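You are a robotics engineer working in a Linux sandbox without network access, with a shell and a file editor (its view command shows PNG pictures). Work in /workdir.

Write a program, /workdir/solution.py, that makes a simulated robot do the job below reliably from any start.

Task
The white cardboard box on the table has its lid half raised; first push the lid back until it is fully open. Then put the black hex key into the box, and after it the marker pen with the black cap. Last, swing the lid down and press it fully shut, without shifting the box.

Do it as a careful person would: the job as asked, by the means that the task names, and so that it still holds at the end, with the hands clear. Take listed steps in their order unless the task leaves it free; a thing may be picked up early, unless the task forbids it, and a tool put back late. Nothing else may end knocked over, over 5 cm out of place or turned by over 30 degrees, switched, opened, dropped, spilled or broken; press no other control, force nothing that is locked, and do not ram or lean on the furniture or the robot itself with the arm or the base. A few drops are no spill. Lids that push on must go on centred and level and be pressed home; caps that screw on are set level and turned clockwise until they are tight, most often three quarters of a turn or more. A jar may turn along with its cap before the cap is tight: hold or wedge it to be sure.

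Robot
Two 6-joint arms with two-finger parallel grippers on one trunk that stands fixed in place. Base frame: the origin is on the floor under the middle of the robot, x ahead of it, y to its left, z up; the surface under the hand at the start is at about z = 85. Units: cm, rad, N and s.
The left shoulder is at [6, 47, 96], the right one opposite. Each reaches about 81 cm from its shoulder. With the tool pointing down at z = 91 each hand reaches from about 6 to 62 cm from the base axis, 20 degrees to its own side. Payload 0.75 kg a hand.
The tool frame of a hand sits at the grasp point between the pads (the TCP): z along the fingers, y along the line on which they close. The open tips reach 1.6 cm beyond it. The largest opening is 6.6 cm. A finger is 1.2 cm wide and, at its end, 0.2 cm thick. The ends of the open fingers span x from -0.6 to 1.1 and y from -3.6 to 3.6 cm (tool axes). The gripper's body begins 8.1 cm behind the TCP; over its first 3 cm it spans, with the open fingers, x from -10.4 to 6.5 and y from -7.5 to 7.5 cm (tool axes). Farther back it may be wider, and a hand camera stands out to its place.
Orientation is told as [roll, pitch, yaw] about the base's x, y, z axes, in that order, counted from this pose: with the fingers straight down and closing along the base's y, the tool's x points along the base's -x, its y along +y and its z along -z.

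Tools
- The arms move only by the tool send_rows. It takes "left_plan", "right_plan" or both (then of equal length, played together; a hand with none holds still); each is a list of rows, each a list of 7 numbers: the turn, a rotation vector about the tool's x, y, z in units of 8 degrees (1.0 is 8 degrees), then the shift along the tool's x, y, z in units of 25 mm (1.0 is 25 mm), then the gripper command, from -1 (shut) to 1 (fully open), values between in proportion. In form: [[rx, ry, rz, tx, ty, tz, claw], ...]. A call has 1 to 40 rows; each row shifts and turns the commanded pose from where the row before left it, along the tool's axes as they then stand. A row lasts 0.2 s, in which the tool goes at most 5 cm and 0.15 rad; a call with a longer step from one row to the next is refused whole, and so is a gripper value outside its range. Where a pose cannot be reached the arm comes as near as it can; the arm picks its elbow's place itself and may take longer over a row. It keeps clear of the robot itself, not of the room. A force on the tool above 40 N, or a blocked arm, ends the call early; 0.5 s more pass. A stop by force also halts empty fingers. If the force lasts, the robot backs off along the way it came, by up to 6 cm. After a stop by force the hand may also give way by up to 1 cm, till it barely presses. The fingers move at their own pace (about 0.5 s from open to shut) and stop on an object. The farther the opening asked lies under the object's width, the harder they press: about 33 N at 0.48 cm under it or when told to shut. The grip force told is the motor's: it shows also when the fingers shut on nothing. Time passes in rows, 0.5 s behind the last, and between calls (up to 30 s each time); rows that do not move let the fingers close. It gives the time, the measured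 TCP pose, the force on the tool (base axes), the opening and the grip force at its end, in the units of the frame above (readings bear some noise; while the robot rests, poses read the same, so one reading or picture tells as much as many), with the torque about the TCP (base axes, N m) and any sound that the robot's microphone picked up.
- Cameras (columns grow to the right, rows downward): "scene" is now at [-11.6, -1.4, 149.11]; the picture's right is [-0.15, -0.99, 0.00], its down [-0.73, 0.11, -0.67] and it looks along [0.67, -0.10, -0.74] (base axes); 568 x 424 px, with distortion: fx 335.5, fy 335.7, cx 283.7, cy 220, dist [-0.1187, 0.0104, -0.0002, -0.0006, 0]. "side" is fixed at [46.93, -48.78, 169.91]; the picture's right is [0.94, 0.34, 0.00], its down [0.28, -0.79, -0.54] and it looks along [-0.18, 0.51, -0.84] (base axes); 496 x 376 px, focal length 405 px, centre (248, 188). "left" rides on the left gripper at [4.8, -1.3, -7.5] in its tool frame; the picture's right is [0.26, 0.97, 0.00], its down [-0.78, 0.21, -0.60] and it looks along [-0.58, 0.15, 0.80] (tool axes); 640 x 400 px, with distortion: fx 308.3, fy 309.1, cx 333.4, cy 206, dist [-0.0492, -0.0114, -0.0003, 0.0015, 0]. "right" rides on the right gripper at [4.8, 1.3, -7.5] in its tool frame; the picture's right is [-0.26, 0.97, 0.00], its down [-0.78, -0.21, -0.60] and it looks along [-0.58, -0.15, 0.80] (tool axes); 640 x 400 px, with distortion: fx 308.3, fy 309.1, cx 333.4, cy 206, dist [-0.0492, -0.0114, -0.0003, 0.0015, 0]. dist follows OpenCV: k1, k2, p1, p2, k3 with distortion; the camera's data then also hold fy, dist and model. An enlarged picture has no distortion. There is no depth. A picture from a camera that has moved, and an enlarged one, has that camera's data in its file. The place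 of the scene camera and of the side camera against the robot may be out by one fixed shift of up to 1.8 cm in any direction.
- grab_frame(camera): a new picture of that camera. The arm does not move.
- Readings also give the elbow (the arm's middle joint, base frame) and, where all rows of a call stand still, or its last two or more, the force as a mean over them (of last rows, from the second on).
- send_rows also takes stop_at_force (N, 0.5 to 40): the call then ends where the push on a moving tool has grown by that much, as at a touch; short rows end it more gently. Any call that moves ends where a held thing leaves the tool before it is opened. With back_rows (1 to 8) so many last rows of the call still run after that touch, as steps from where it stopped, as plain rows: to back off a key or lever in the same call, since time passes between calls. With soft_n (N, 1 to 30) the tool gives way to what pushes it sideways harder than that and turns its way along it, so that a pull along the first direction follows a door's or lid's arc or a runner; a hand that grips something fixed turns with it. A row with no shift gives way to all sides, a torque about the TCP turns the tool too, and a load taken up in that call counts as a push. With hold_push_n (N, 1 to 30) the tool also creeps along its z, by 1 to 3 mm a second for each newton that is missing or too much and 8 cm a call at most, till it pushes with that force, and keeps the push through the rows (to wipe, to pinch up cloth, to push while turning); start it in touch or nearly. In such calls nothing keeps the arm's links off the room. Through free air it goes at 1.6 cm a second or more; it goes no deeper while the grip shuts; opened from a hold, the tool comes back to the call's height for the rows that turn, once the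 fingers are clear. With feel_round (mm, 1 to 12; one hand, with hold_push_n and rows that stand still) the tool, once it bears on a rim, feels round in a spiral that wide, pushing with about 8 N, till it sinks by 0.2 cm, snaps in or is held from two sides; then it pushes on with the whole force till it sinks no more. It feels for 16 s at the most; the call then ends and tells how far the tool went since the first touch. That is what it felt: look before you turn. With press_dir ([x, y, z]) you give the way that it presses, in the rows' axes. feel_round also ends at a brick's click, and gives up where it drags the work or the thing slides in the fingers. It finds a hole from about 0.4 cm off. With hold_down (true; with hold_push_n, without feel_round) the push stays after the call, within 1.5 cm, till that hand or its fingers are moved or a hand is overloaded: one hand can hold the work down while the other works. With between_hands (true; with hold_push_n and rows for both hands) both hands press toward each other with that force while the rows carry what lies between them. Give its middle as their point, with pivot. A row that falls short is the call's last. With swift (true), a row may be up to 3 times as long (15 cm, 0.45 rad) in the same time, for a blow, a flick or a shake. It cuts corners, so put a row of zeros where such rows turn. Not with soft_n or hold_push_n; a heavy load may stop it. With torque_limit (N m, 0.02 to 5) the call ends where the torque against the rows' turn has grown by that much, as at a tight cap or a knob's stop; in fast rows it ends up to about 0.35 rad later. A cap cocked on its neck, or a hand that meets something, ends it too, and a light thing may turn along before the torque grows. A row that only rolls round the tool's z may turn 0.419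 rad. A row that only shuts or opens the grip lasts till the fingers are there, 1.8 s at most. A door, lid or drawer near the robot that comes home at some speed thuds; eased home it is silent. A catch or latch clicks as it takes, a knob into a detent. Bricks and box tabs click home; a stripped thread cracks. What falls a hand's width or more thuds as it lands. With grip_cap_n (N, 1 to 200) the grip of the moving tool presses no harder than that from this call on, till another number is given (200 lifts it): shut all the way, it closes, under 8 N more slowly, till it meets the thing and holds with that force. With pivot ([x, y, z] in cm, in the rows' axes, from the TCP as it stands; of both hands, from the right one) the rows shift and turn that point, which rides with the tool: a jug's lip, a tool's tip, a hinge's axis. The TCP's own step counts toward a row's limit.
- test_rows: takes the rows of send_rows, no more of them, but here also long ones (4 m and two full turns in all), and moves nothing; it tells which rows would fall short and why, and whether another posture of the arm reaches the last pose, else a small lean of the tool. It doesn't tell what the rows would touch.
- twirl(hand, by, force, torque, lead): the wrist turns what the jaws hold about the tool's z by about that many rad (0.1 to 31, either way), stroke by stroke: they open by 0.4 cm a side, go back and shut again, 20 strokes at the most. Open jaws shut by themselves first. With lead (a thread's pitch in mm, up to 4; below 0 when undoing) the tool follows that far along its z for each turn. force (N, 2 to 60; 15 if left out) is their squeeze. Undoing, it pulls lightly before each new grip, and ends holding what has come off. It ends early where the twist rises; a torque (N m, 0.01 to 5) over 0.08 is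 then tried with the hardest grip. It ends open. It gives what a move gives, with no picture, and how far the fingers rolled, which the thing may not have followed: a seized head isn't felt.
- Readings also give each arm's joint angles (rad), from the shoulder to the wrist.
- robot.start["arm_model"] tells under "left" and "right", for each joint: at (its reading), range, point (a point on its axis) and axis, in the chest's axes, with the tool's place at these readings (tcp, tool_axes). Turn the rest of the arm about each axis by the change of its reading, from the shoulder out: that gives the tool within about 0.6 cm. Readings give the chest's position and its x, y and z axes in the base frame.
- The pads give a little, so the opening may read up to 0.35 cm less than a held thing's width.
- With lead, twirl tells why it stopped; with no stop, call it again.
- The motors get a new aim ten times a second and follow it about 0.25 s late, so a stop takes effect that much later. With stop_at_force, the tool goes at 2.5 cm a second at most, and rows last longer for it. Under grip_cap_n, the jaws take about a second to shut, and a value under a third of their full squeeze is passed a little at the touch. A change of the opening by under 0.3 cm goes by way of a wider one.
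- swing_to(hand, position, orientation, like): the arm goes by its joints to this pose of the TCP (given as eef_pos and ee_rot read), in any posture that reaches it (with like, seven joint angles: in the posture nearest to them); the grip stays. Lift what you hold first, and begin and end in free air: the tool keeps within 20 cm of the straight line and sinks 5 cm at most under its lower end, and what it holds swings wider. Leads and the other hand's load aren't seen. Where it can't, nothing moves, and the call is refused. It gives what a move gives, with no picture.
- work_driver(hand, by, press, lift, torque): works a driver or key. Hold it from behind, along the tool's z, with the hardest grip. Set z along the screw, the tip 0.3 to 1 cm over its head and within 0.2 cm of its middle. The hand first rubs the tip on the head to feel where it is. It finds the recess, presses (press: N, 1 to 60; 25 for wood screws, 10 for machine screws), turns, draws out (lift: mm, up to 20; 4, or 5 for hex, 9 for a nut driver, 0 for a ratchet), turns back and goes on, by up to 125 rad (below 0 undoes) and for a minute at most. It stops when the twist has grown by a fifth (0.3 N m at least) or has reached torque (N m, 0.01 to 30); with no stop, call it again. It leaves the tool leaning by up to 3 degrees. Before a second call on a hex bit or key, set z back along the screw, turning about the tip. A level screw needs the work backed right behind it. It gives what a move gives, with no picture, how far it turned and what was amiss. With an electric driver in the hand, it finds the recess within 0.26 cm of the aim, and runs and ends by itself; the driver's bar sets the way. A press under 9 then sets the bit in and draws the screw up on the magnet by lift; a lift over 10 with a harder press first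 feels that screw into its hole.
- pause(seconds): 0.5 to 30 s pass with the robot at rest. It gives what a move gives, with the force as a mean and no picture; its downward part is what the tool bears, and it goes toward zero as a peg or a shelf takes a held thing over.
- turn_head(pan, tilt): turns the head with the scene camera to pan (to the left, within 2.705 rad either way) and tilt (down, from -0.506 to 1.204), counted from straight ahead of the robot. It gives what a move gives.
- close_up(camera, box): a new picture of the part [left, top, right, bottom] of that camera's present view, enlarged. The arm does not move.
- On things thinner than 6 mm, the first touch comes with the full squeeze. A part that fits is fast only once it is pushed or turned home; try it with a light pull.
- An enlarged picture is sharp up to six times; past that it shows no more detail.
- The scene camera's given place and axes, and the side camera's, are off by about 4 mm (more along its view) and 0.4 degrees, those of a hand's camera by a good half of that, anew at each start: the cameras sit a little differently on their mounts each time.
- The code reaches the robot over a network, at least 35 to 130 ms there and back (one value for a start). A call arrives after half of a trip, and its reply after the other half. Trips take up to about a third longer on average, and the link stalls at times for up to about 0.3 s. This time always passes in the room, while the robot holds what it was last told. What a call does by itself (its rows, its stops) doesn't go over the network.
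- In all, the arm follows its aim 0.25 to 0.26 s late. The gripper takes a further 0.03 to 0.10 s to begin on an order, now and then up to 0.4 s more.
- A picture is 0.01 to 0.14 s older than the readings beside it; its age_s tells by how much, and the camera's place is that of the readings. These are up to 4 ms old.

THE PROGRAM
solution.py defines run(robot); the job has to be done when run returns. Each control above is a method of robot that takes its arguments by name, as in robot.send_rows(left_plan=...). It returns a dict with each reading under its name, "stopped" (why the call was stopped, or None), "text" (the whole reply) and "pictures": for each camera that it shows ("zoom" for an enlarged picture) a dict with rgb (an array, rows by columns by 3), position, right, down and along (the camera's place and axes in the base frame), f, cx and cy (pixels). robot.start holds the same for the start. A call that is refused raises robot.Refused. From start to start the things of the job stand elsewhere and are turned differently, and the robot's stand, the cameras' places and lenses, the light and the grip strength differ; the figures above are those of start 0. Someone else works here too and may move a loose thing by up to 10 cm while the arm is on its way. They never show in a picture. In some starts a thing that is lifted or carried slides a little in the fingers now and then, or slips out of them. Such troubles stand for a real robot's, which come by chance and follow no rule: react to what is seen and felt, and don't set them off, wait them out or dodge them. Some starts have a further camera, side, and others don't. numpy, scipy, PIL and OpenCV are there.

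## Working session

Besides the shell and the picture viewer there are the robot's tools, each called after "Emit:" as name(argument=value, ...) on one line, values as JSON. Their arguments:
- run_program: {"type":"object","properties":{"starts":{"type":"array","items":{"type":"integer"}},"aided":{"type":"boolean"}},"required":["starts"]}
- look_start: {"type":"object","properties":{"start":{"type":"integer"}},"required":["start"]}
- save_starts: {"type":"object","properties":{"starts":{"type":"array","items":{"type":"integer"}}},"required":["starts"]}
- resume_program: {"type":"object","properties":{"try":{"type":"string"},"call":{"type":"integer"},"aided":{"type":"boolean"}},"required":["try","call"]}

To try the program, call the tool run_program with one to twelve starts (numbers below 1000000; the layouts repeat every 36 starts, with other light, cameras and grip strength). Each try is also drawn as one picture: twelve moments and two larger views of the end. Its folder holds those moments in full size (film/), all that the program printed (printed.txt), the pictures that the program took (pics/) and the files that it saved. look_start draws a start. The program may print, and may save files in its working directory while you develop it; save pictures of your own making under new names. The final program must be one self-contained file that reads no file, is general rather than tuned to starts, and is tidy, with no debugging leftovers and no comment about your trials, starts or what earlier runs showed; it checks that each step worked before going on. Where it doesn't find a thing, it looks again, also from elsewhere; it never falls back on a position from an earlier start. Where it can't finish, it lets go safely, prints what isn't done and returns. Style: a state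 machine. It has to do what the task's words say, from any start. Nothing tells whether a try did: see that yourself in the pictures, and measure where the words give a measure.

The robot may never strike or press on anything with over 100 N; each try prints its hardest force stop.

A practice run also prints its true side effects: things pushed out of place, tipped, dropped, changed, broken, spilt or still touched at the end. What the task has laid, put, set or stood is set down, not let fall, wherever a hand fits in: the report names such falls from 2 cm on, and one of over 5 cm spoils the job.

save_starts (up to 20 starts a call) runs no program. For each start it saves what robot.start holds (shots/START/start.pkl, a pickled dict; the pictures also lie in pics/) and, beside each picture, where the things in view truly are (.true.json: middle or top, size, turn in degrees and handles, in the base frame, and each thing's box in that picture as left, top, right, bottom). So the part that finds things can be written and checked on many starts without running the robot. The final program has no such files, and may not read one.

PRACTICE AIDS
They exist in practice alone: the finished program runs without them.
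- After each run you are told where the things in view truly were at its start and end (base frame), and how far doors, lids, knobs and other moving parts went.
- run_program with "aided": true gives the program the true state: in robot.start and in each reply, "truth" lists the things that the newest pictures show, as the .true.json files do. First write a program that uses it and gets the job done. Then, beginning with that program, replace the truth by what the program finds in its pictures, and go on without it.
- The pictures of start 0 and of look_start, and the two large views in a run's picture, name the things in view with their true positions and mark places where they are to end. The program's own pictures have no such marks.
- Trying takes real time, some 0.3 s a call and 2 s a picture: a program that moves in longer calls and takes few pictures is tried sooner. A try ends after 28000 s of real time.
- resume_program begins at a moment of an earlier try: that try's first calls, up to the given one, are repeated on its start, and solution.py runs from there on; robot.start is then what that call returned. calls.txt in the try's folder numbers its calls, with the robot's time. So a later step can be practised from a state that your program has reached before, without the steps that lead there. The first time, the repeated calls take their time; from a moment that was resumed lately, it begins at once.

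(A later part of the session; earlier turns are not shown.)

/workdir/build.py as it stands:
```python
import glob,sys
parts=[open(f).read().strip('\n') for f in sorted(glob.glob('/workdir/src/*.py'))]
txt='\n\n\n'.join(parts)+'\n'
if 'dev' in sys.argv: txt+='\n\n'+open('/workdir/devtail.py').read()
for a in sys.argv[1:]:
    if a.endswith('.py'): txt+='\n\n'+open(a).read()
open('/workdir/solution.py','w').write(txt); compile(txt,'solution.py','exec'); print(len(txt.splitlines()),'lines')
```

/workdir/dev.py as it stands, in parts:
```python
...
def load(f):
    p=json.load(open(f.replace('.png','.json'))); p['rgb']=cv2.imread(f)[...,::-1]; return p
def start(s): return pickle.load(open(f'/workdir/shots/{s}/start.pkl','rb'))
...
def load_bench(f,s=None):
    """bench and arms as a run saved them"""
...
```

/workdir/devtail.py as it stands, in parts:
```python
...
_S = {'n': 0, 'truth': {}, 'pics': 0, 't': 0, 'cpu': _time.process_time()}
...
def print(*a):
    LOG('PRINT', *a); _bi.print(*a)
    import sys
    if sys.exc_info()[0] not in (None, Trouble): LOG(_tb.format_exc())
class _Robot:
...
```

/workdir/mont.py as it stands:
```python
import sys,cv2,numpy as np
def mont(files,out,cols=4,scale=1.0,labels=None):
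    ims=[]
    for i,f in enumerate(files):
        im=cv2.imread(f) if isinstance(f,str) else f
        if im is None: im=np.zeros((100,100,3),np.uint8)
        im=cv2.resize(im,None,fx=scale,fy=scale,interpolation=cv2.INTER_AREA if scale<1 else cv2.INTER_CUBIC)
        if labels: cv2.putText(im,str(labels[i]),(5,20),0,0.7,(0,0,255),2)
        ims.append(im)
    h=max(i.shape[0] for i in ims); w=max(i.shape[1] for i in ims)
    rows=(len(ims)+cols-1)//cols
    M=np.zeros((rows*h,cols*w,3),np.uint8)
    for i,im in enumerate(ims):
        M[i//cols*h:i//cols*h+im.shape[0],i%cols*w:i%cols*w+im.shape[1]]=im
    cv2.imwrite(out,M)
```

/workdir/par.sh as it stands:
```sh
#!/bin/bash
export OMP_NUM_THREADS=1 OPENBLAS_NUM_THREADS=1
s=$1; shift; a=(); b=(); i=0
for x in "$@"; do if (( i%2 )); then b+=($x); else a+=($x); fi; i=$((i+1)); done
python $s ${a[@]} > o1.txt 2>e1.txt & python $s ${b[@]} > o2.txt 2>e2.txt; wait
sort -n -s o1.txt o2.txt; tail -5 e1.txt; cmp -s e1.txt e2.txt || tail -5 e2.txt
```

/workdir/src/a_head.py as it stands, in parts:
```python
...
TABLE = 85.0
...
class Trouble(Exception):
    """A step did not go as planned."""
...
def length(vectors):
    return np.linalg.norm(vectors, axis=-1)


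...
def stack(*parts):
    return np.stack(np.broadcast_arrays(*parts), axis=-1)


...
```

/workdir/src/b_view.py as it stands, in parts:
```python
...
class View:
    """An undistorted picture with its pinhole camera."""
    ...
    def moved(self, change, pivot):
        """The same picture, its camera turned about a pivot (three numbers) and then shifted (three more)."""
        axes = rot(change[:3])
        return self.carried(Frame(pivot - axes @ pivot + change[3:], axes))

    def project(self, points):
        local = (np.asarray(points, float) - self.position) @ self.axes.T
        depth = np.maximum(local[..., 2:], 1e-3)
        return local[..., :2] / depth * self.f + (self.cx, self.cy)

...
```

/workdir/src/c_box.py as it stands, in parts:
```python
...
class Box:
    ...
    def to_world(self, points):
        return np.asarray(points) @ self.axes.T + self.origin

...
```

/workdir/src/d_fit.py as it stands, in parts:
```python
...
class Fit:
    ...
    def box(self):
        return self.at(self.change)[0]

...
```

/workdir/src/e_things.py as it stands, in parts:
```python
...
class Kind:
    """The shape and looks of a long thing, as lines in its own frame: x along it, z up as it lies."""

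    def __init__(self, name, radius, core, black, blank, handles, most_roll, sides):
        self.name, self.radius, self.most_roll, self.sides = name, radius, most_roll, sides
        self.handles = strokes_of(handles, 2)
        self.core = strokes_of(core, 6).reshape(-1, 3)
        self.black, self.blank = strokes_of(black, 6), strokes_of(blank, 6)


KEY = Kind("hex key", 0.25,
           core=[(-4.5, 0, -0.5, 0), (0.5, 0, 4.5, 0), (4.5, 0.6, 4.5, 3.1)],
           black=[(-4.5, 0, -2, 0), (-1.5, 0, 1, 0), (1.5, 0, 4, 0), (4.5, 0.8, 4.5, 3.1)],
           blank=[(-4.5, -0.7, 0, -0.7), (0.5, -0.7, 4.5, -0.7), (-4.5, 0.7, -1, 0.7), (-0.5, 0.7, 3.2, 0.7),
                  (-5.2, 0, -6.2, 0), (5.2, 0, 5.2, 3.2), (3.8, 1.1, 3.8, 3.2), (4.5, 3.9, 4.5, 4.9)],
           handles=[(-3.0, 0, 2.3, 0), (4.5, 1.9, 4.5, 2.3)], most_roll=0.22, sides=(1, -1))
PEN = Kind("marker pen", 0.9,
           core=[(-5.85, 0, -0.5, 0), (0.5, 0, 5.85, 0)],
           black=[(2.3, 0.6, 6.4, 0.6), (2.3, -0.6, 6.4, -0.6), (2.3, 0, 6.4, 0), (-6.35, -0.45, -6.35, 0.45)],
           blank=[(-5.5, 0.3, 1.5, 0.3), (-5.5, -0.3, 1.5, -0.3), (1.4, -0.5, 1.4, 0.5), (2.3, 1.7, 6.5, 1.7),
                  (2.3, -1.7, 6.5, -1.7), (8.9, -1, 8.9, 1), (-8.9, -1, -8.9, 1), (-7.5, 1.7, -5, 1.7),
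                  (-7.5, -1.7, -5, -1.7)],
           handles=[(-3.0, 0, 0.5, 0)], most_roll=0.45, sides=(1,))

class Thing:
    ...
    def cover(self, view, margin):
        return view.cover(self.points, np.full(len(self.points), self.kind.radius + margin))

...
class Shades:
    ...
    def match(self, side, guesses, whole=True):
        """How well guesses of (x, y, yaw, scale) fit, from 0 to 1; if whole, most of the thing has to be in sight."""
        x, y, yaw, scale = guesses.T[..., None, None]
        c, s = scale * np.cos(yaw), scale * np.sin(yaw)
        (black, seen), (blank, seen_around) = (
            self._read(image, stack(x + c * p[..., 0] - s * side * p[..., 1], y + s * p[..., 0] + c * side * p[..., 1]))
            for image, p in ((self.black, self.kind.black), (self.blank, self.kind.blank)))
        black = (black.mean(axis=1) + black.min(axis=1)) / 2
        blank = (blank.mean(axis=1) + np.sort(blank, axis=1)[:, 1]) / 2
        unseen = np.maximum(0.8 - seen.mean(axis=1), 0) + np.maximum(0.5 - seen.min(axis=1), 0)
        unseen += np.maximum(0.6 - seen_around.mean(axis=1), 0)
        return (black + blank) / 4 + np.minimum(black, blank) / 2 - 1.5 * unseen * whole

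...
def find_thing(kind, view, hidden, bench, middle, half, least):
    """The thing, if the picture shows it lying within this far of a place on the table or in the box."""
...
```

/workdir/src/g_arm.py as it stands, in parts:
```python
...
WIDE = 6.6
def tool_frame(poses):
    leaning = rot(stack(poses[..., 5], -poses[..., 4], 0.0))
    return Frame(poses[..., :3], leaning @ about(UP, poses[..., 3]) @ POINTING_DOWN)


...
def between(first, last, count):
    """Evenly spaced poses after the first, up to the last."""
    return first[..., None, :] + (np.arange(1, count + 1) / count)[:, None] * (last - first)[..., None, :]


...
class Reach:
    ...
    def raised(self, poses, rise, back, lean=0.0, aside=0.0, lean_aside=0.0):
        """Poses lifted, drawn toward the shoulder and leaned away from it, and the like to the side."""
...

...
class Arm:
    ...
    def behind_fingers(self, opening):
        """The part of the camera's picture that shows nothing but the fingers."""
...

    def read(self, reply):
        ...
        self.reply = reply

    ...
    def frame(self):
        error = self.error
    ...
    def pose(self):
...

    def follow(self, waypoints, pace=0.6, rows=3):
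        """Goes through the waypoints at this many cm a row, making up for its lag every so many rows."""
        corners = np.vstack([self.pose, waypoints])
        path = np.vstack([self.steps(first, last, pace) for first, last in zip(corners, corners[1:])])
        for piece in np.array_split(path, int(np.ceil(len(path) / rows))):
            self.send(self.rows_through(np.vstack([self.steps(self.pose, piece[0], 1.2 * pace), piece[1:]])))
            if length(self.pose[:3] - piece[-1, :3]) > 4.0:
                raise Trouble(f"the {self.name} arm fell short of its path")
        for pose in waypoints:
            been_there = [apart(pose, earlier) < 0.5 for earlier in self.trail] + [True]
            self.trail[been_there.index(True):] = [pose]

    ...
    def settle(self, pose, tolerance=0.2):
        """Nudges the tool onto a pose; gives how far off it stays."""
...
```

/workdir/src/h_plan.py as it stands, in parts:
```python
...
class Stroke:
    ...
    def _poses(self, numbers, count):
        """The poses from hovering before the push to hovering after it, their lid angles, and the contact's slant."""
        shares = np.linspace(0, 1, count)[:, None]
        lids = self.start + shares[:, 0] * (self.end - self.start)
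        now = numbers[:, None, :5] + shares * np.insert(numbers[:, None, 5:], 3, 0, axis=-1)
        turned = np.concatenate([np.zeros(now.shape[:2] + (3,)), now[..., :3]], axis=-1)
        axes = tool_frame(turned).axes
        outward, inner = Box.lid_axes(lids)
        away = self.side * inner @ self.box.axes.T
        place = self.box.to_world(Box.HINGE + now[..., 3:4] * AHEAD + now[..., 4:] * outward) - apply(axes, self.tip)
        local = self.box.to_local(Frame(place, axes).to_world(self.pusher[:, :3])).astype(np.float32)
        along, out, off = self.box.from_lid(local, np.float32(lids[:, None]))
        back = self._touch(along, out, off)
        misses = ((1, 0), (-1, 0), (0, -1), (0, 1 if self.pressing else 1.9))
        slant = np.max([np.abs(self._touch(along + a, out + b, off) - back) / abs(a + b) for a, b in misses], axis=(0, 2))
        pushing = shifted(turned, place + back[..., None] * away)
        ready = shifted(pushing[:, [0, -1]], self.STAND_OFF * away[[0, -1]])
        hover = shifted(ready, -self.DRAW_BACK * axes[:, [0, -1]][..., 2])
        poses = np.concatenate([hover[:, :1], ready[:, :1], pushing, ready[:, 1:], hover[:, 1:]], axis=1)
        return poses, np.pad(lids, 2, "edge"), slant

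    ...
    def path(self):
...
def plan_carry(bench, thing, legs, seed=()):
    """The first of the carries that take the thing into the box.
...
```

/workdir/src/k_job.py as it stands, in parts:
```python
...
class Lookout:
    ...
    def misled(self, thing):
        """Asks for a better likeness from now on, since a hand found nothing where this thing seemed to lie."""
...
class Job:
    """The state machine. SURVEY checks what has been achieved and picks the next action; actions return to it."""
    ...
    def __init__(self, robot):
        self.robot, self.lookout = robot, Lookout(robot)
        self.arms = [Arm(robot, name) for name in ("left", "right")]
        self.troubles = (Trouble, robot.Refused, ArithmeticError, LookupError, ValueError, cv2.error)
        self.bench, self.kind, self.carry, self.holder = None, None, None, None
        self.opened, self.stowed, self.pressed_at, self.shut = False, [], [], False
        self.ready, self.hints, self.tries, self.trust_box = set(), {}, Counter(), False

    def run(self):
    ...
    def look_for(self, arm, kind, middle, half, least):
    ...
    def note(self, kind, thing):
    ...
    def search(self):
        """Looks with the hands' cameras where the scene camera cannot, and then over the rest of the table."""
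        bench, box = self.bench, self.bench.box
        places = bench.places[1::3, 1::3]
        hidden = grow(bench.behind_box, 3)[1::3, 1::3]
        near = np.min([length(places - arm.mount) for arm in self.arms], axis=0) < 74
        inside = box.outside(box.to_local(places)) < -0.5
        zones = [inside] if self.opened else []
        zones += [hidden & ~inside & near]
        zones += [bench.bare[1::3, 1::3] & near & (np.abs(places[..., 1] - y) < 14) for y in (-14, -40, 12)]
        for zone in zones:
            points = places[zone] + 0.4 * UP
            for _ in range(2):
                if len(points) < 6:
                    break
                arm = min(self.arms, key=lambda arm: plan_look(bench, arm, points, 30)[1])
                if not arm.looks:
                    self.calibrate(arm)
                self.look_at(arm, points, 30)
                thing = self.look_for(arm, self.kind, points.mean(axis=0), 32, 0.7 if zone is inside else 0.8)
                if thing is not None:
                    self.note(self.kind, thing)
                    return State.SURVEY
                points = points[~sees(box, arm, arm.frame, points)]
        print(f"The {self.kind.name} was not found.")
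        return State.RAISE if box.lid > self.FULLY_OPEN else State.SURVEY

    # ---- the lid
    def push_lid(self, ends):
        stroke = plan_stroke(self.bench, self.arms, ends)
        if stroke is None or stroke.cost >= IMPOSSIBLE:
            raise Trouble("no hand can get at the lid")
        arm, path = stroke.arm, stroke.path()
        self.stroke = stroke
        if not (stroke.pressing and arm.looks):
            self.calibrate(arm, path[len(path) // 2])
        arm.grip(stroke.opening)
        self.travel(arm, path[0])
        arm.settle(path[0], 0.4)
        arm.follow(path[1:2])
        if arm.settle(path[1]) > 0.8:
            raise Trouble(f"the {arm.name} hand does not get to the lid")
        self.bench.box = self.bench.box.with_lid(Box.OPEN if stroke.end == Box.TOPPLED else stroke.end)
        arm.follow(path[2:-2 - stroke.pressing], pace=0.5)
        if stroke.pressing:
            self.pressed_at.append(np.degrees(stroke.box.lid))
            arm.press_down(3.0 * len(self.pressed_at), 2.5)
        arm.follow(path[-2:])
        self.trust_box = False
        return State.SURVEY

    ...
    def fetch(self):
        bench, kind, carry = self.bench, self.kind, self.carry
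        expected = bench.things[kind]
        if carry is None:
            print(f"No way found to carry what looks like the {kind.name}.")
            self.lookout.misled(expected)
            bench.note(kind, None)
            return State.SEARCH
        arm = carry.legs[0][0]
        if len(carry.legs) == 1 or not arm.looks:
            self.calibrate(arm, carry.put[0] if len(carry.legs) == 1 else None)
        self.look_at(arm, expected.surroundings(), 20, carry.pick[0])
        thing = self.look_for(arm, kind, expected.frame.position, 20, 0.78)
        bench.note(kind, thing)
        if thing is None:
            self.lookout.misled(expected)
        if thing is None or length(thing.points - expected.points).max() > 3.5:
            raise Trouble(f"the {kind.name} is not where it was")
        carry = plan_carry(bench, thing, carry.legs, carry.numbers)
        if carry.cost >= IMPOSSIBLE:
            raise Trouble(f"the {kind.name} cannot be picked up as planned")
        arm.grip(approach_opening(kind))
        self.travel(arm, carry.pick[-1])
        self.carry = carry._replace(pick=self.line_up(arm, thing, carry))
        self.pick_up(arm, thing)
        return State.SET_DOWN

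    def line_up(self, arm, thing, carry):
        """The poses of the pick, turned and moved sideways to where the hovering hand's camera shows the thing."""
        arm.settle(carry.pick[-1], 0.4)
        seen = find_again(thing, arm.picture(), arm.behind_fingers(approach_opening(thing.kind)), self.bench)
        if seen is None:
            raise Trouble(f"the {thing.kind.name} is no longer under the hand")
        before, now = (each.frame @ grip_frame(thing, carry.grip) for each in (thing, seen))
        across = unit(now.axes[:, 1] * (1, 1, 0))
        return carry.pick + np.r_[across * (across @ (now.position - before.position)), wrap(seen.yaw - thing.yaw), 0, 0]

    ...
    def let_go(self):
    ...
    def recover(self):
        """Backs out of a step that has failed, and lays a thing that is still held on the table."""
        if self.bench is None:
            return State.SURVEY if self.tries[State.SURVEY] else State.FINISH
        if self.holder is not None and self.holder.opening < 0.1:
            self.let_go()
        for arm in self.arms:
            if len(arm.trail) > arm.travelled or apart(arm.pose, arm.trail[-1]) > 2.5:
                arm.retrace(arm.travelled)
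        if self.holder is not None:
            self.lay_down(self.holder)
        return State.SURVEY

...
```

```bash
cd /workdir && python t24.py 034_start82 104 169 left 142 156 135 -0.75  0.08 -0.78  8.25  8.62 -0.35  0.59  0.38  0.77; python t24.py 034_start86 012 075 right 47 60 135 2.8   0.09  0.97 -6.7   7.46 -0.46 -0.07  0.06 -0.11
```

```text
cost 0.3313649162657411 slant [0.15]
plan along 9.9 r 12.95 ang 52.2 finger dir 51 dx -0.42
plan along 8.2 r 9.33 ang 52.5 finger dir 51 dx -0.42
plan along 8.2 r 8.84 ang 62.1 finger dir 51 dx -0.42
plan along 8.2 r 8.89 ang 67.7 finger dir 54 dx -0.45
plan along 8.3 r 8.94 ang 73.1 finger dir 57 dx -0.48
plan along 8.3 r 8.99 ang 78.5 finger dir 60 dx -0.50
plan along 8.2 r 9.05 ang 83.9 finger dir 63 dx -0.53
plan along 8.3 r 9.10 ang 89.2 finger dir 66 dx -0.55
plan along 8.2 r 9.16 ang 94.5 finger dir 69 dx -0.58
plan along 8.3 r 9.21 ang 99.8 finger dir 73 dx -0.60
plan along 8.3 r 9.27 ang 105.0 finger dir 76 dx -0.62
plan along 8.3 r 9.34 ang 110.0 finger dir 79 dx -0.64
plan along 8.3 r 9.40 ang 115.2 finger dir 83 dx -0.66
plan along 8.3 r 9.46 ang 120.3 finger dir 86 dx -0.68
plan along 8.3 r 9.52 ang 125.5 finger dir 90 dx -0.70
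plan along 8.3 r 9.91 ang 116.3 finger dir 90 dx -0.70
plan along 11.1 r 12.53 ang 110.6 finger dir 90 dx -0.70
142 lid 74.9 [53.3, 2.2, 89.3] along 9.2 r 11.23 ang 52.3 finger dir 51 dx -0.43
143 lid 74.9 [53.3, 2.2, 89.3] along 9.1 r 10.08 ang 52.0 finger dir 52 dx -0.41
144 lid 74.9 [53.3, 2.2, 89.3] along 8.2 r 9.36 ang 51.5 finger dir 52 dx -0.43
145 lid 74.9 [53.3, 2.2, 89.3] along 8.2 r 8.83 ang 58.8 finger dir 52 dx -0.43
146 lid 80.9 [53.3, 2.2, 89.3] along 8.1 r 7.92 ang 65.2 finger dir 55 dx -0.44
147 lid 88.1 [53.3, 2.2, 89.3] along 8.1 r 7.82 ang 73.2 finger dir 60 dx -0.47
148 lid 96.8 [53.3, 2.1, 89.3] along 8.2 r 9.20 ang 84.6 finger dir 63 dx -0.54
149 lid 101.1 [53.3, 2.1, 89.3] along 8.4 r 9.16 ang 91.1 finger dir 69 dx -0.56
150 lid 106.8 [53.3, 1.8, 89.3] along 8.4 r 9.86 ang 98.8 finger dir 73 dx -0.61
151 lid 112.9 [53.3, 1.7, 89.3] along 8.3 r 10.74 ang 104.7 finger dir 77 dx -0.65
152 lid 150.0 [53.3, 1.7, 89.3] along 8.1 r 9.51 ang 115.7 finger dir 83 dx -0.67
153 lid 150.0 [53.3, 1.7, 89.3] along 8.2 r 9.61 ang 120.1 finger dir 86 dx -0.69
154 lid 150.0 [53.3, 1.7, 89.3] along 8.2 r 9.35 ang 126.0 finger dir 90 dx -0.70
155 lid 150.0 [53.3, 1.7, 89.3] along 8.2 r 8.74 ang 123.3 finger dir 92 dx -0.69
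156 lid 150.0 [53.3, 1.7, 89.3] along 9.1 r 10.70 ang 113.4 finger dir 91 dx -0.71
cost 0.5255468207674104 slant [0.4]
plan along -9.4 r 11.51 ang 46.2 finger dir 49 dx 0.67
plan along -6.7 r 8.55 ang 45.1 finger dir 49 dx 0.67
plan along -6.7 r 7.89 ang 55.3 finger dir 49 dx 0.67
plan along -6.7 r 7.77 ang 63.0 finger dir 49 dx 0.67
plan along -6.7 r 7.66 ang 70.9 finger dir 48 dx 0.67
plan along -6.7 r 7.57 ang 78.8 finger dir 48 dx 0.67
plan along -6.7 r 7.50 ang 86.5 finger dir 47 dx 0.67
plan along -6.7 r 7.45 ang 94.2 finger dir 47 dx 0.67
plan along -6.7 r 7.42 ang 101.4 finger dir 46 dx 0.67
plan along -6.7 r 7.41 ang 106.7 finger dir 46 dx 0.66
plan along -6.7 r 7.40 ang 112.0 finger dir 45 dx 0.66
plan along -6.7 r 7.38 ang 117.4 finger dir 45 dx 0.66
plan along -6.7 r 7.37 ang 122.8 finger dir 44 dx 0.66
plan along -6.7 r 7.36 ang 128.2 finger dir 44 dx 0.66
plan along -6.7 r 7.35 ang 133.6 finger dir 43 dx 0.66
plan along -6.7 r 7.56 ang 121.4 finger dir 43 dx 0.66
plan along -9.3 r 8.69 ang 101.6 finger dir 43 dx 0.66
47 lid 74.9 [44.7, 14.2, 89.3] along -7.4 r 9.34 ang 44.8 finger dir 50 dx 0.67
48 lid 74.9 [44.7, 14.2, 89.3] along -6.7 r 8.60 ang 44.5 finger dir 50 dx 0.67
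49 lid 74.9 [44.7, 14.2, 89.3] along -6.6 r 7.85 ang 51.7 finger dir 50 dx 0.67
50 lid 74.9 [44.7, 14.2, 89.3] along -6.7 r 7.33 ang 57.6 finger dir 50 dx 0.67
51 lid 79.1 [44.7, 14.2, 89.3] along -6.6 r 7.49 ang 67.1 finger dir 49 dx 0.67
52 lid 88.1 [44.7, 14.2, 89.3] along -6.8 r 7.28 ang 75.8 finger dir 48 dx 0.67
53 lid 95.3 [44.7, 14.2, 89.3] along -6.7 r 7.55 ang 83.6 finger dir 48 dx 0.67
54 lid 100.6 [44.5, 14.5, 89.3] along -6.6 r 8.33 ang 93.3 finger dir 47 dx 0.67
55 lid 111.2 [44.5, 14.5, 89.3] along -6.6 r 8.21 ang 103.2 finger dir 45 dx 0.68
56 lid 132.7 [44.5, 14.5, 89.3] along -6.8 r 7.24 ang 113.0 finger dir 46 dx 0.66
57 lid 150.0 [44.5, 14.5, 89.3] along -6.7 r 7.33 ang 119.6 finger dir 45 dx 0.66
58 lid 150.0 [44.5, 14.5, 89.3] along -6.5 r 7.62 ang 127.1 finger dir 43 dx 0.67
59 lid 150.0 [44.5, 14.5, 89.3] along -6.6 r 7.59 ang 132.0 finger dir 43 dx 0.66
60 lid 150.0 [44.5, 14.5, 89.3] along -6.7 r 6.73 ang 130.2 finger dir 44 dx 0.65
```

```bash
cd /workdir && cat shim.py; cat > x8.py <<'E'
def run(robot):
    job = Job(_Robot(robot)); job.start(); arm = job.arms[0]
    rec = []
    _send = arm.send
    def send(rows, **k):
        _send(rows, **k); rec.append(arm.pose)
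    arm.send = send
    def miss(path):
        dense = np.vstack([between(a, b, 20) for a, b in zip(path, path[1:])] + [path[:1]])
        pts = np.array([[0, 0, 1.6], [0, 0, -8.5]])
        D, R = tool_frame(dense).to_world(pts), tool_frame(np.array(rec)).to_world(pts)
        d = length(R[:, None] - D[None]).min(axis=1)
        return f"{d[:, 0].max():.2f}/{d[:, 1].max():.2f}"
    low = np.array([46, 12, 103, -0.6, 0.35, -0.35]); 
    line = np.vstack([low, between(low, arm.reach.raised(low, 10, 3, 0.1), 4)])
    a = np.radians(np.linspace(60, 125, 13))
    arc = stack(44 - 9 * np.cos(a) * -0.4, 17 + 9 * np.cos(a) * 0.9, 99 + 9 * np.sin(a), -2.1, 0.06 + 0.4 * (a - 1), -0.6 + 0.4 * (a - 1))
    for pace, rows in ((0.6, 3), (0.5, 2), (0.6, 1), (0.4, 1)):
        arm.follow(line[-1:], 2.0); arm.settle(line[-1], 0.3); n = _S['n']
        rec.clear(); arm.follow(line[-2::-1], pace, rows); out = 'down ' + miss(line)
        arm.settle(line[0], 0.4); rec.clear(); arm.follow(line[1:], pace, rows); out += ' up ' + miss(line)
        arm.follow(arc[:1] + (0, 2, 3, 0, 0, 0), 2.0); arm.follow(arc[:1]); arm.settle(arc[0])
        rec.clear(); arm.follow(arc[1:], pace, rows); out += ' arc ' + miss(arc)
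        print(pace, rows, out, _S['n'] - n)
E
python build.py dev x8.py
```

```text
def resumed_job(robot, s):
    r = _Robot(robot); now = r.start
    r.start = _pickle.load(open(f'/workdir/shots/{s}/start.pkl', 'rb'))
    job = Job(r)
    for a in job.arms: a.read(now)
    return job
def load_state(job, f):
    d = _pickle.load(open('/workdir/runs/' + f, 'rb'))
    v = View.__new__(View); v.__dict__.update(d['view'])
    job.bench = Bench(Box(*d['box']), v, {k: Thing(k, *d['things'][k.name]) for k in (KEY, PEN) if k.name in d['things']})
    for a, e in zip(job.arms, d['arms']):
        a.offsets, a.doubt, a.looks = e['offsets'], e['doubt'], e['looks']; a.reach.shoulder = a.mount + a.error[3:]
        a.trail = [a.parking] + [a.pose] * int(apart(a.pose, a.parking) > 4); a.travelled = len(a.trail)
2041 lines
```

Emit:
run_program(starts=[87,90], aided=true)

```text
start 87: the program ran to its end; ended at 270 s after 273 calls; force stops 0; side effects: none; picture: runs/035_start87/film.png
truly, at the start (base frame, cm): box lid middle [53.1, 4.3, 99.7], turned to 74.9 degrees (shut 0.0, open 150.0); hex key middle [41.4, -20.6, 85.2], turned -109.0 degrees; toy box middle [50.4, 7.2, 89.3], turned -137.0 degrees; marker pen middle [48.7, -49.1, 85.9], turned -128.0 degrees; front right wheel middle [57.9, -27.7, 89.7], turned to 0.0 degrees (shut 0.0, open 360.0); car roof middle [45.4, 44.9, 93.3], turned -91.0 degrees; car roof middle [64.7, -24.4, 94.1], turned -35.0 degrees; front right wheel middle [39.6, 48.7, 87.8], turned to 0.1 degrees (shut 0.0, open 360.0); rear right wheel middle [63.6, -19.5, 89.7], turned to 0.0 degrees (shut 0.0, open 360.0); toy car middle [63.7, -25.8, 91.5], turned -35.0 degrees; toy car middle [44.1, 44.9, 90.4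], turned -91.0 degrees; front left wheel middle [39.4, 41.3, 87.8], turned to 0.1 degrees (shut 0.0, open 360.0); rear right wheel middle [49.5, 48.5, 89.4], turned to 0.1 degrees (shut 0.0, open 360.0)
truly, at the end (base frame, cm): box lid middle [53.1, 4.3, 99.7], turned to 74.9 degrees (shut 0.0, open 150.0); hex key middle [41.4, -20.6, 85.2], turned -109.0 degrees; toy box middle [50.4, 7.2, 89.3], turned -137.0 degrees; marker pen middle [48.7, -49.1, 85.9], turned -128.0 degrees; car roof middle [48.2, 31.1, 93.3], turned -90.0 degrees; front left wheel middle [42.3, 27.5, 87.8], turned to 0.1 degrees (shut 0.0, open 360.0); rear left wheel middle [52.2, 27.4, 89.4], turned to 0.1 degrees (shut 0.0, open 360.0); toy car middle [46.9, 31.1, 90.4], turned -90.0 degrees; front right wheel middle [42.3, 34.9, 87.8], turned to 0.1 degrees (shut 0.0, open 360.0); car roof middle [64.3, 31.1, 95.9], turned -90.0 degrees; toy car middle [63.0, 31.1, 93.0], turned -90.0 degrees; front right wheel middle [58.5, 34.8, 90.5], turned to 0.3 degrees (shut 0.0, open 360.0); rear left wheel middle [49.3, 41.2, 89.4], turned to 0.1 degrees (shut 0.0, open 360.0); front left wheel middle [39.4, 41.3, 87.8], turned to 0.1 degrees (shut 0.0, open 360.0); car roof middle [45.4, 44.9, 93.3], turned -91.0 degrees; front left wheel middle [55.6, 41.1, 90.5], turned to 0.3 degrees (shut 0.0, open 360.0)
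truly, parts that move: box lid turns from 0 (shut) to 150 (open) degrees: 74.9 at the start, 74.9 to 74.9 on the way, 74.9 at the end; front right wheel turns from 0 (shut) to 360 (open) degrees: 0 at the start, 0 to 0 on the way, 0 at the end; front right wheel turns from 0 (shut) to 360 (open) degrees: 0.1 at the start, 0.1 to 0.1 on the way, 0.1 at the end; rear right wheel turns from 0 (shut) to 360 (open) degrees: 0 at the start, 0 to 0 on the way, 0 at the end; front left wheel turns from 0 (shut) to 360 (open) degrees: 0.1 at the start, 0.1 to 0.1 on the way, 0.1 at the end; rear right wheel turns from 0 (shut) to 360 (open) degrees: 0.1 at the start, 0.1 to 0.1 on the way, 0.1 at the end; front right wheel turns from 0 (shut) to 360 (open) degrees: 0 at the start, 0 to 0 on the way, 0 at the end; rear right wheel turns from 0 (shut) to 360 (open) degrees: 0 at the start, 0 to 0.1 on the way, 0.1 at the end
0.6 3 down 0.53/0.42 up 0.49/0.27 arc 1.45/1.45 29
0.5 2 down 0.21/0.16 up 0.34/0.20 arc 0.98/0.96 43
0.6 1 down 0.36/0.26 up 0.30/0.18 arc 1.02/1.00 71
0.4 1 down 0.35/0.22 up 0.34/0.23 arc 0.83/0.81 98

start 90: the program ran to its end; ended at 261 s after 269 calls; force stops 0; side effects: none; picture: runs/035_start90/film.png
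truly, at the start (base frame, cm): box lid middle [48.8, 2.1, 99.7], turned to 74.9 degrees (shut 0.0, open 150.0); hex key middle [47.1, -21.9, 85.2], turned 178.0 degrees; toy box middle [48.3, -1.8, 89.3], turned -8.0 degrees; marker pen middle [39.6, -38.6, 85.9], turned -128.0 degrees; car roof middle [40.4, 44.9, 93.3], turned -91.0 degrees; roof screw middle [41.0, 44.9, 93.5], turned -91.0 degrees; bonnet screw middle [35.7, 45.0, 90.7], turned -91.0 degrees; toy car middle [39.1, 44.9, 90.4], turned -91.0 degrees; front left wheel middle [34.4, 41.3, 87.8], turned to 0.1 degrees (shut 0.0, open 360.0); car roof middle [43.2, 31.1, 93.3], turned -90.0 degrees; rear left wheel middle [44.3, 41.2, 89.4], turned to 0.1 degrees (shut 0.0, open 360.0); bonnet screw middle [38.5, 31.2, 90.7], turned -90.0 degrees; front right wheel middle [37.3, 34.9, 87.8], turned to 0.1 degrees (shut 0.0, open 360.0); car roof middle [56.5, 44.7, 95.9], turned -91.0 degrees; toy car middle [41.9, 31.1, 90.4], turned -90.0 degrees; front left wheel middle [50.6, 41.1, 90.5], turned to 0.3 degrees (shut 0.0, open 360.0)
truly, at the end (base frame, cm): box lid middle [48.8, 2.1, 99.7], turned to 74.9 degrees (shut 0.0, open 150.0); hex key middle [47.1, -21.9, 85.2], turned 178.0 degrees; toy box middle [48.3, -1.8, 89.3], turned -8.0 degrees; marker pen middle [39.6, -38.6, 85.9], turned -128.0 degrees; car roof middle [43.2, 31.1, 93.3], turned -90.0 degrees; rear left wheel middle [47.2, 27.4, 89.4], turned to 0.1 degrees (shut 0.0, open 360.0); front left wheel middle [37.3, 27.5, 87.8], turned to 0.1 degrees (shut 0.0, open 360.0); bonnet screw middle [38.5, 31.2, 90.7], turned -90.0 degrees; front left wheel middle [53.5, 27.5, 90.5], turned to 0.3 degrees (shut 0.0, open 360.0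); toy car middle [41.9, 31.1, 90.4], turned -90.0 degrees; car roof middle [59.3, 31.1, 95.9], turned -90.0 degrees; toy car middle [58.0, 31.1, 93.0], turned -90.0 degrees; front right wheel middle [37.3, 34.9, 87.8], turned to 0.1 degrees (shut 0.0, open 360.0); rear left wheel middle [63.3, 27.4, 92.1], turned to 0.3 degrees (shut 0.0, open 360.0); rear left wheel middle [44.3, 41.2, 89.4], turned to 0.1 degrees (shut 0.0, open 360.0); front left wheel middle [50.6, 41.1, 90.5], turned to 0.3 degrees (shut 0.0, open 360.0)
truly, parts that move: box lid turns from 0 (shut) to 150 (open) degrees: 74.9 at the start, 74.9 to 74.9 on the way, 74.9 at the end; front left wheel turns from 0 (shut) to 360 (open) degrees: 0.1 at the start, 0.1 to 0.1 on the way, 0.1 at the end; rear left wheel turns from 0 (shut) to 360 (open) degrees: 0.1 at the start, 0.1 to 0.1 on the way, 0.1 at the end; front right wheel turns from 0 (shut) to 360 (open) degrees: 0.1 at the start, 0.1 to 0.1 on the way, 0.1 at the end; front left wheel turns from 0 (shut) to 360 (open) degrees: 0.3 at the start, 0.3 to 0.3 on the way, 0.3 at the end; front left wheel turns from 0 (shut) to 360 (open) degrees: 0.1 at the start, 0.1 to 0.1 on the way, 0.1 at the end; rear left wheel turns from 0 (shut) to 360 (open) degrees: 0.1 at the start, 0.1 to 0.1 on the way, 0.1 at the end; rear left wheel turns from 0 (shut) to 360 (open) degrees: 0.1 at the start, 0.1 to 0.1 on the way, 0.1 at the end
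0.6 3 down 0.45/0.32 up 0.32/0.17 arc 1.42/1.41 29
0.5 2 down 0.23/0.18 up 0.28/0.19 arc 1.29/1.24 43
0.6 1 down 0.34/0.29 up 0.45/0.36 arc 0.95/0.95 71
0.4 1 down 0.31/0.20 up 0.29/0.18 arc 0.55/0.54 99
```

```bash
cd /workdir && python - <<'E'
p='src/e_things.py'; s=open(p).read()
s=s.replace('''    """The shape and looks of a long thing, as lines in its own frame: x along it, z up as it lies."""

    def __init__(self, name, radius, core, black, blank, handles, most_roll, sides):
        self.name, self.radius, self.most_roll, self.sides = name, radius, most_roll, sides
''','''    """The shape and looks of a long thing, as lines in its own frame: x along it, z up as it lies.

    Some lines look black and others blank, but for a few spare ones where something else may lie close by.
    """

    def __init__(self, name, radius, core, black, blank, spare, handles, most_roll, sides):
        self.name, self.radius, self.spare, self.most_roll, self.sides = name, radius, spare, most_roll, sides
''')
s=s.replace("           handles=[(-3.0, 0, 2.3, 0), (4.5","           spare=1, handles=[(-3.0, 0, 2.3, 0), (4.5")
s=s.replace("           handles=[(-3.0, 0, 0.5, 0)], most","           spare=2, handles=[(-3.0, 0, 0.5, 0)], most")
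s=s.replace("np.sort(blank, axis=1)[:, 1]) / 2","np.sort(blank, axis=1)[:, self.kind.spare]) / 2")
open(p,'w').write(s)
p='src/g_arm.py'; s=open(p).read()
s=s.replace("def follow(self, waypoints, pace=0.6, rows=3):","def follow(self, waypoints, pace=0.5, rows=2):")
open(p,'w').write(s)
p='src/k_job.py'; s=open(p).read()
s=s.replace("arm.follow(path[2:-2 - stroke.pressing], pace=0.5)","arm.follow(path[2:-2 - stroke.pressing], pace=0.4, rows=1)")
open(p,'w').write(s)
p='src/h_plan.py'; s=open(p).read()
s=s.replace("1 if self.pressing else 1.9))","1 if self.pressing else 2.3))")
open(p,'w').write(s)
E
cat > t28.py <<'E'
"""false likeness in the hand cameras' pictures of open hands"""
from dev import *
import re
runs=sorted(glob.glob('runs/034_start*')+glob.glob('runs/031_start*'))
for i in map(int,sys.argv[1:]):
    if i>=len(runs): break
    r=runs[i]; s=int(r.split('start')[1]); L=open(r+'/log.txt').read()
    looks=[int(x) for x in re.findall(r'\[ *(\d+) +\d+s\]   (?:look_for|learn)',L)]
    bs=sorted(glob.glob(r+'/bench_*.pkl')); pics=sorted(glob.glob(r+'/pics/*_left.png')+glob.glob(r+'/pics/*_right.png'))[2:]
    calls=[(int(l.split()[0]),l) for l in open(r+'/moves.txt') if ' grab_frame ' in l and "'scene'" not in l]
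    res={'m':[],'h':[]}
    for (n,l),f in zip(calls,pics):
        if n not in looks: continue
        bf=[x for x in bs if int(x[-7:-4])<=n][-1]; b,arms=load_bench(bf); _,arms=load_bench(([x for x in bs if int(x[-7:-4])>=n]+bs[-1:])[0])
        arm=arms[f.endswith('right.png')]; v=View(load(f)); v=v.moved(arm.error,v.position)
        off=b.box.origin-np.array(eval(re.search(r'box=(\[.*?\])',l)[1])); off[2]=0
        mid=v.position+v.axes[2]*(85-v.position[2])/min(v.axes[2,2],-.5)
        for kind,tag in ((PEN,'pen'),(KEY,'key')):
            c=np.array(eval(re.search(tag+r'=(\[.*?\])',l)[1]))+off
            hid=arm.behind_fingers(WIDE)|v.cover(c[None],np.array([10.]))
            t=find_thing(kind,v,hid,b,mid,32,0)
            if t: res[kind.name[0]].append((round(t.likeness,2),f[-13:-4],t.frame.position[:2].round().tolist()))
    print(i,r,len(res['m']),sorted(res['m'])[-2:],sorted(res['h'])[-2:],flush=True)
E
time bash par.sh t28.py $(seq 0 11)
```

```text
0 runs/031_start1 12 [(np.float64(0.73), '/157_left', [47.0, -9.0]), (np.float64(0.77), '/028_left', [48.0, 43.0])] [(np.float64(0.63), '/028_left', [40.0, 45.0]), (np.float64(0.64), '/100_left', [51.0, -12.0])]
1 runs/031_start3 13 [(np.float64(0.67), '/025_left', [62.0, -18.0]), (np.float64(0.7), '088_right', [68.0, -8.0])] [(np.float64(0.61), '088_right', [69.0, -9.0]), (np.float64(0.65), '082_right', [59.0, -20.0])]
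2 runs/031_start4 14 [(np.float64(0.61), '/043_left', [62.0, -19.0]), (np.float64(0.63), '/203_left', [67.0, -22.0])] [(np.float64(0.56), '/428_left', [70.0, 35.0]), (np.float64(0.59), '/024_left', [41.0, 5.0])]
3 runs/031_start5 11 [(np.float64(0.59), '/293_left', [53.0, 38.0]), (np.float64(0.8), '212_right', [54.0, 40.0])] [(np.float64(0.58), '212_right', [46.0, 40.0]), (np.float64(0.7), '/389_left', [54.0, 37.0])]
4 runs/031_start8 4 [(np.float64(0.62), '027_right', [49.0, 11.0]), (np.float64(0.76), '103_right', [58.0, -28.0])] [(np.float64(0.58), '036_right', [62.0, 37.0]), (np.float64(0.58), '096_right', [63.0, 35.0])]
5 runs/031_start9 11 [(np.float64(0.62), '/303_left', [74.0, -35.0]), (np.float64(0.74), '/183_left', [43.0, 36.0])] [(np.float64(0.61), '/023_left', [46.0, 37.0]), (np.float64(0.65), '/183_left', [43.0, 36.0])]
6 runs/034_start8 51 [(np.float64(0.69), '027_right', [60.0, 33.0]), (np.float64(0.71), '038_right', [50.0, 32.0])] [(np.float64(0.72), '/578_left', [42.0, 42.0]), (np.float64(0.75), '/748_left', [42.0, 43.0])]
7 runs/034_start82 13 [(np.float64(0.72), '/128_left', [59.0, -8.0]), (np.float64(0.75), '/205_left', [44.0, 34.0])] [(np.float64(0.6), '031_right', [60.0, -23.0]), (np.float64(0.63), '/205_left', [45.0, 35.0])]
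8 runs/034_start86 18 [(np.float64(0.62), '/295_left', [62.0, 39.0]), (np.float64(0.65), '030_right', [48.0, 42.0])] [(np.float64(0.67), '/750_left', [47.0, 38.0]), (np.float64(0.76), '/646_left', [65.0, -20.0])]
9 runs/034_start87 13 [(np.float64(0.75), '535_right', [46.0, 30.0]), (np.float64(0.77), '300_right', [46.0, 30.0])] [(np.float64(0.64), '535_right', [49.0, 30.0]), (np.float64(0.74), '300_right', [46.0, 30.0])]
10 runs/034_start89 11 [(np.float64(0.57), '206_right', [43.0, 6.0]), (np.float64(0.61), '/032_left', [51.0, 41.0])] [(np.float64(0.63), '/032_left', [48.0, 40.0]), (np.float64(0.79), '/100_left', [43.0, -22.0])]
11 runs/034_start90 12 [(np.float64(0.68), '021_right', [52.0, -21.0]), (np.float64(0.71), '028_right', [54.0, 29.0])] [(np.float64(0.61), '088_right', [61.0, 31.0]), (np.float64(0.64), '159_right', [44.0, 28.0])]
real	0m59.489s
user	1m38.803s
sys	0m1.608s
```

```bash
cd /workdir && python - <<'E'
from dev import *
fs=['031_start5/pics/212_right','034_start87/pics/300_right','034_start89/pics/100_left','034_start86/pics/646_left','031_start1/pics/028_left','031_start8/pics/103_right']
ps=[(54,40),(46,30),(43,-22),(65,-20),(48,43),(58,-28)]
ims=[]
for f,p in zip(fs,ps):
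    v=View(load('runs/'+f+'.png')); im=v.rgb[...,::-1].copy(); px=v.project(np.array([[*p,85.5]]))[0]
    cv2.circle(im,tuple(px.astype(int)),40,(0,0,255),1); ims.append(im)
mont(ims,'v.png',3,0.75)
E
```

```text
(no output)
```

View /workdir/v.png

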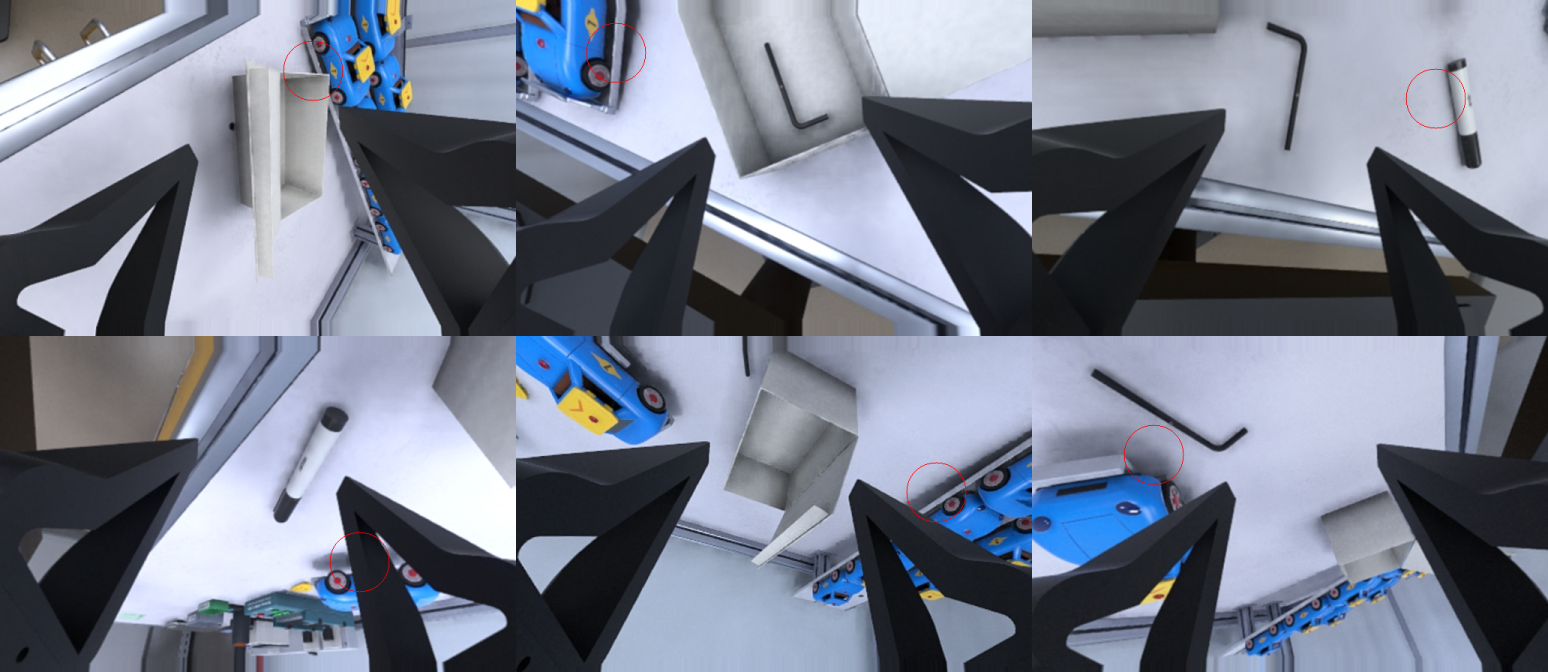

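```bash
cd /workdir && python - <<'E'
p='src/k_job.py'; s=open(p).read()
old=s[s.index("        thing = self.look_for(arm, kind, expected.frame.position, 20, 0.78)"):s.index("        carry = plan_carry(bench, thing, carry.legs, carry.numbers)")]
new='''        thing, self.last_seen[kind] = self.look_for(arm, kind, expected.frame.position, 12, 0.72), expected.frame.position
        if thing is None or length(thing.points - expected.points).max() > 3.5:
            self.lookout.misled(expected)
            bench.note(kind, None)
            raise Trouble(f"the {kind.name} is not where it was")
        bench.note(kind, thing)
'''
s=s.replace(old,new)
s=s.replace('''        self.ready, self.hints, self.tries, self.trust_box = set(), {}, Counter(), False
''','''        self.ready, self.hints, self.last_seen, self.tries, self.trust_box = set(), {}, {}, Counter(), False
''')
s=s.replace('''        """Looks with the hands' cameras where the scene camera cannot, and then over the rest of the table."""''','''        """Looks with the hands' cameras: in the box, round the thing's last place, behind the box, and all over."""''')
s=s.replace('''        zones += [hidden & ~inside & near]
''','''        zones += [(length(places - self.last_seen.get(self.kind, box.origin)) < 13) & ~inside, hidden & ~inside & near]
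''')
s=s.replace('''        print(f"The {self.kind.name} was not found.")
''','''        print(f"The {self.kind.name} was not found.")
        self.lookout.least_likeness[self.kind] = 0.7
''')
s=s.replace('''        if self.holder is not None and self.holder.opening < 0.1:
            self.let_go()
''','''        if self.holder is not None and self.holder.opening < 0.1:
            self.last_seen[self.kind] = np.r_[self.holder.pose[:2], TABLE]
            self.let_go()
''')
s=s.replace('''            raise Trouble(f"the {thing.kind.name} is no longer under the hand")''','''            self.bench.note(thing.kind, None)
            raise Trouble(f"the {thing.kind.name} is no longer under the hand")''')
open(p,'w').write(s)
E
grep -n "find_again" -A6 src/k_job.py | head -20
```

```text
359:        seen = find_again(thing, arm.picture(), arm.behind_fingers(approach_opening(thing.kind)), self.bench)
360-        if seen is None:
361-            self.bench.note(thing.kind, None)
362-            raise Trouble(f"the {thing.kind.name} is no longer under the hand")
363-        before, now = (each.frame @ grip_frame(thing, carry.grip) for each in (thing, seen))
364-        across = unit(now.axes[:, 1] * (1, 1, 0))
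365-        return carry.pick + np.r_[across * (across @ (now.position - before.position)), wrap(seen.yaw - thing.yaw), 0, 0]
```

```bash
cd /workdir && python build.py dev
```

```text
2021 lines
```

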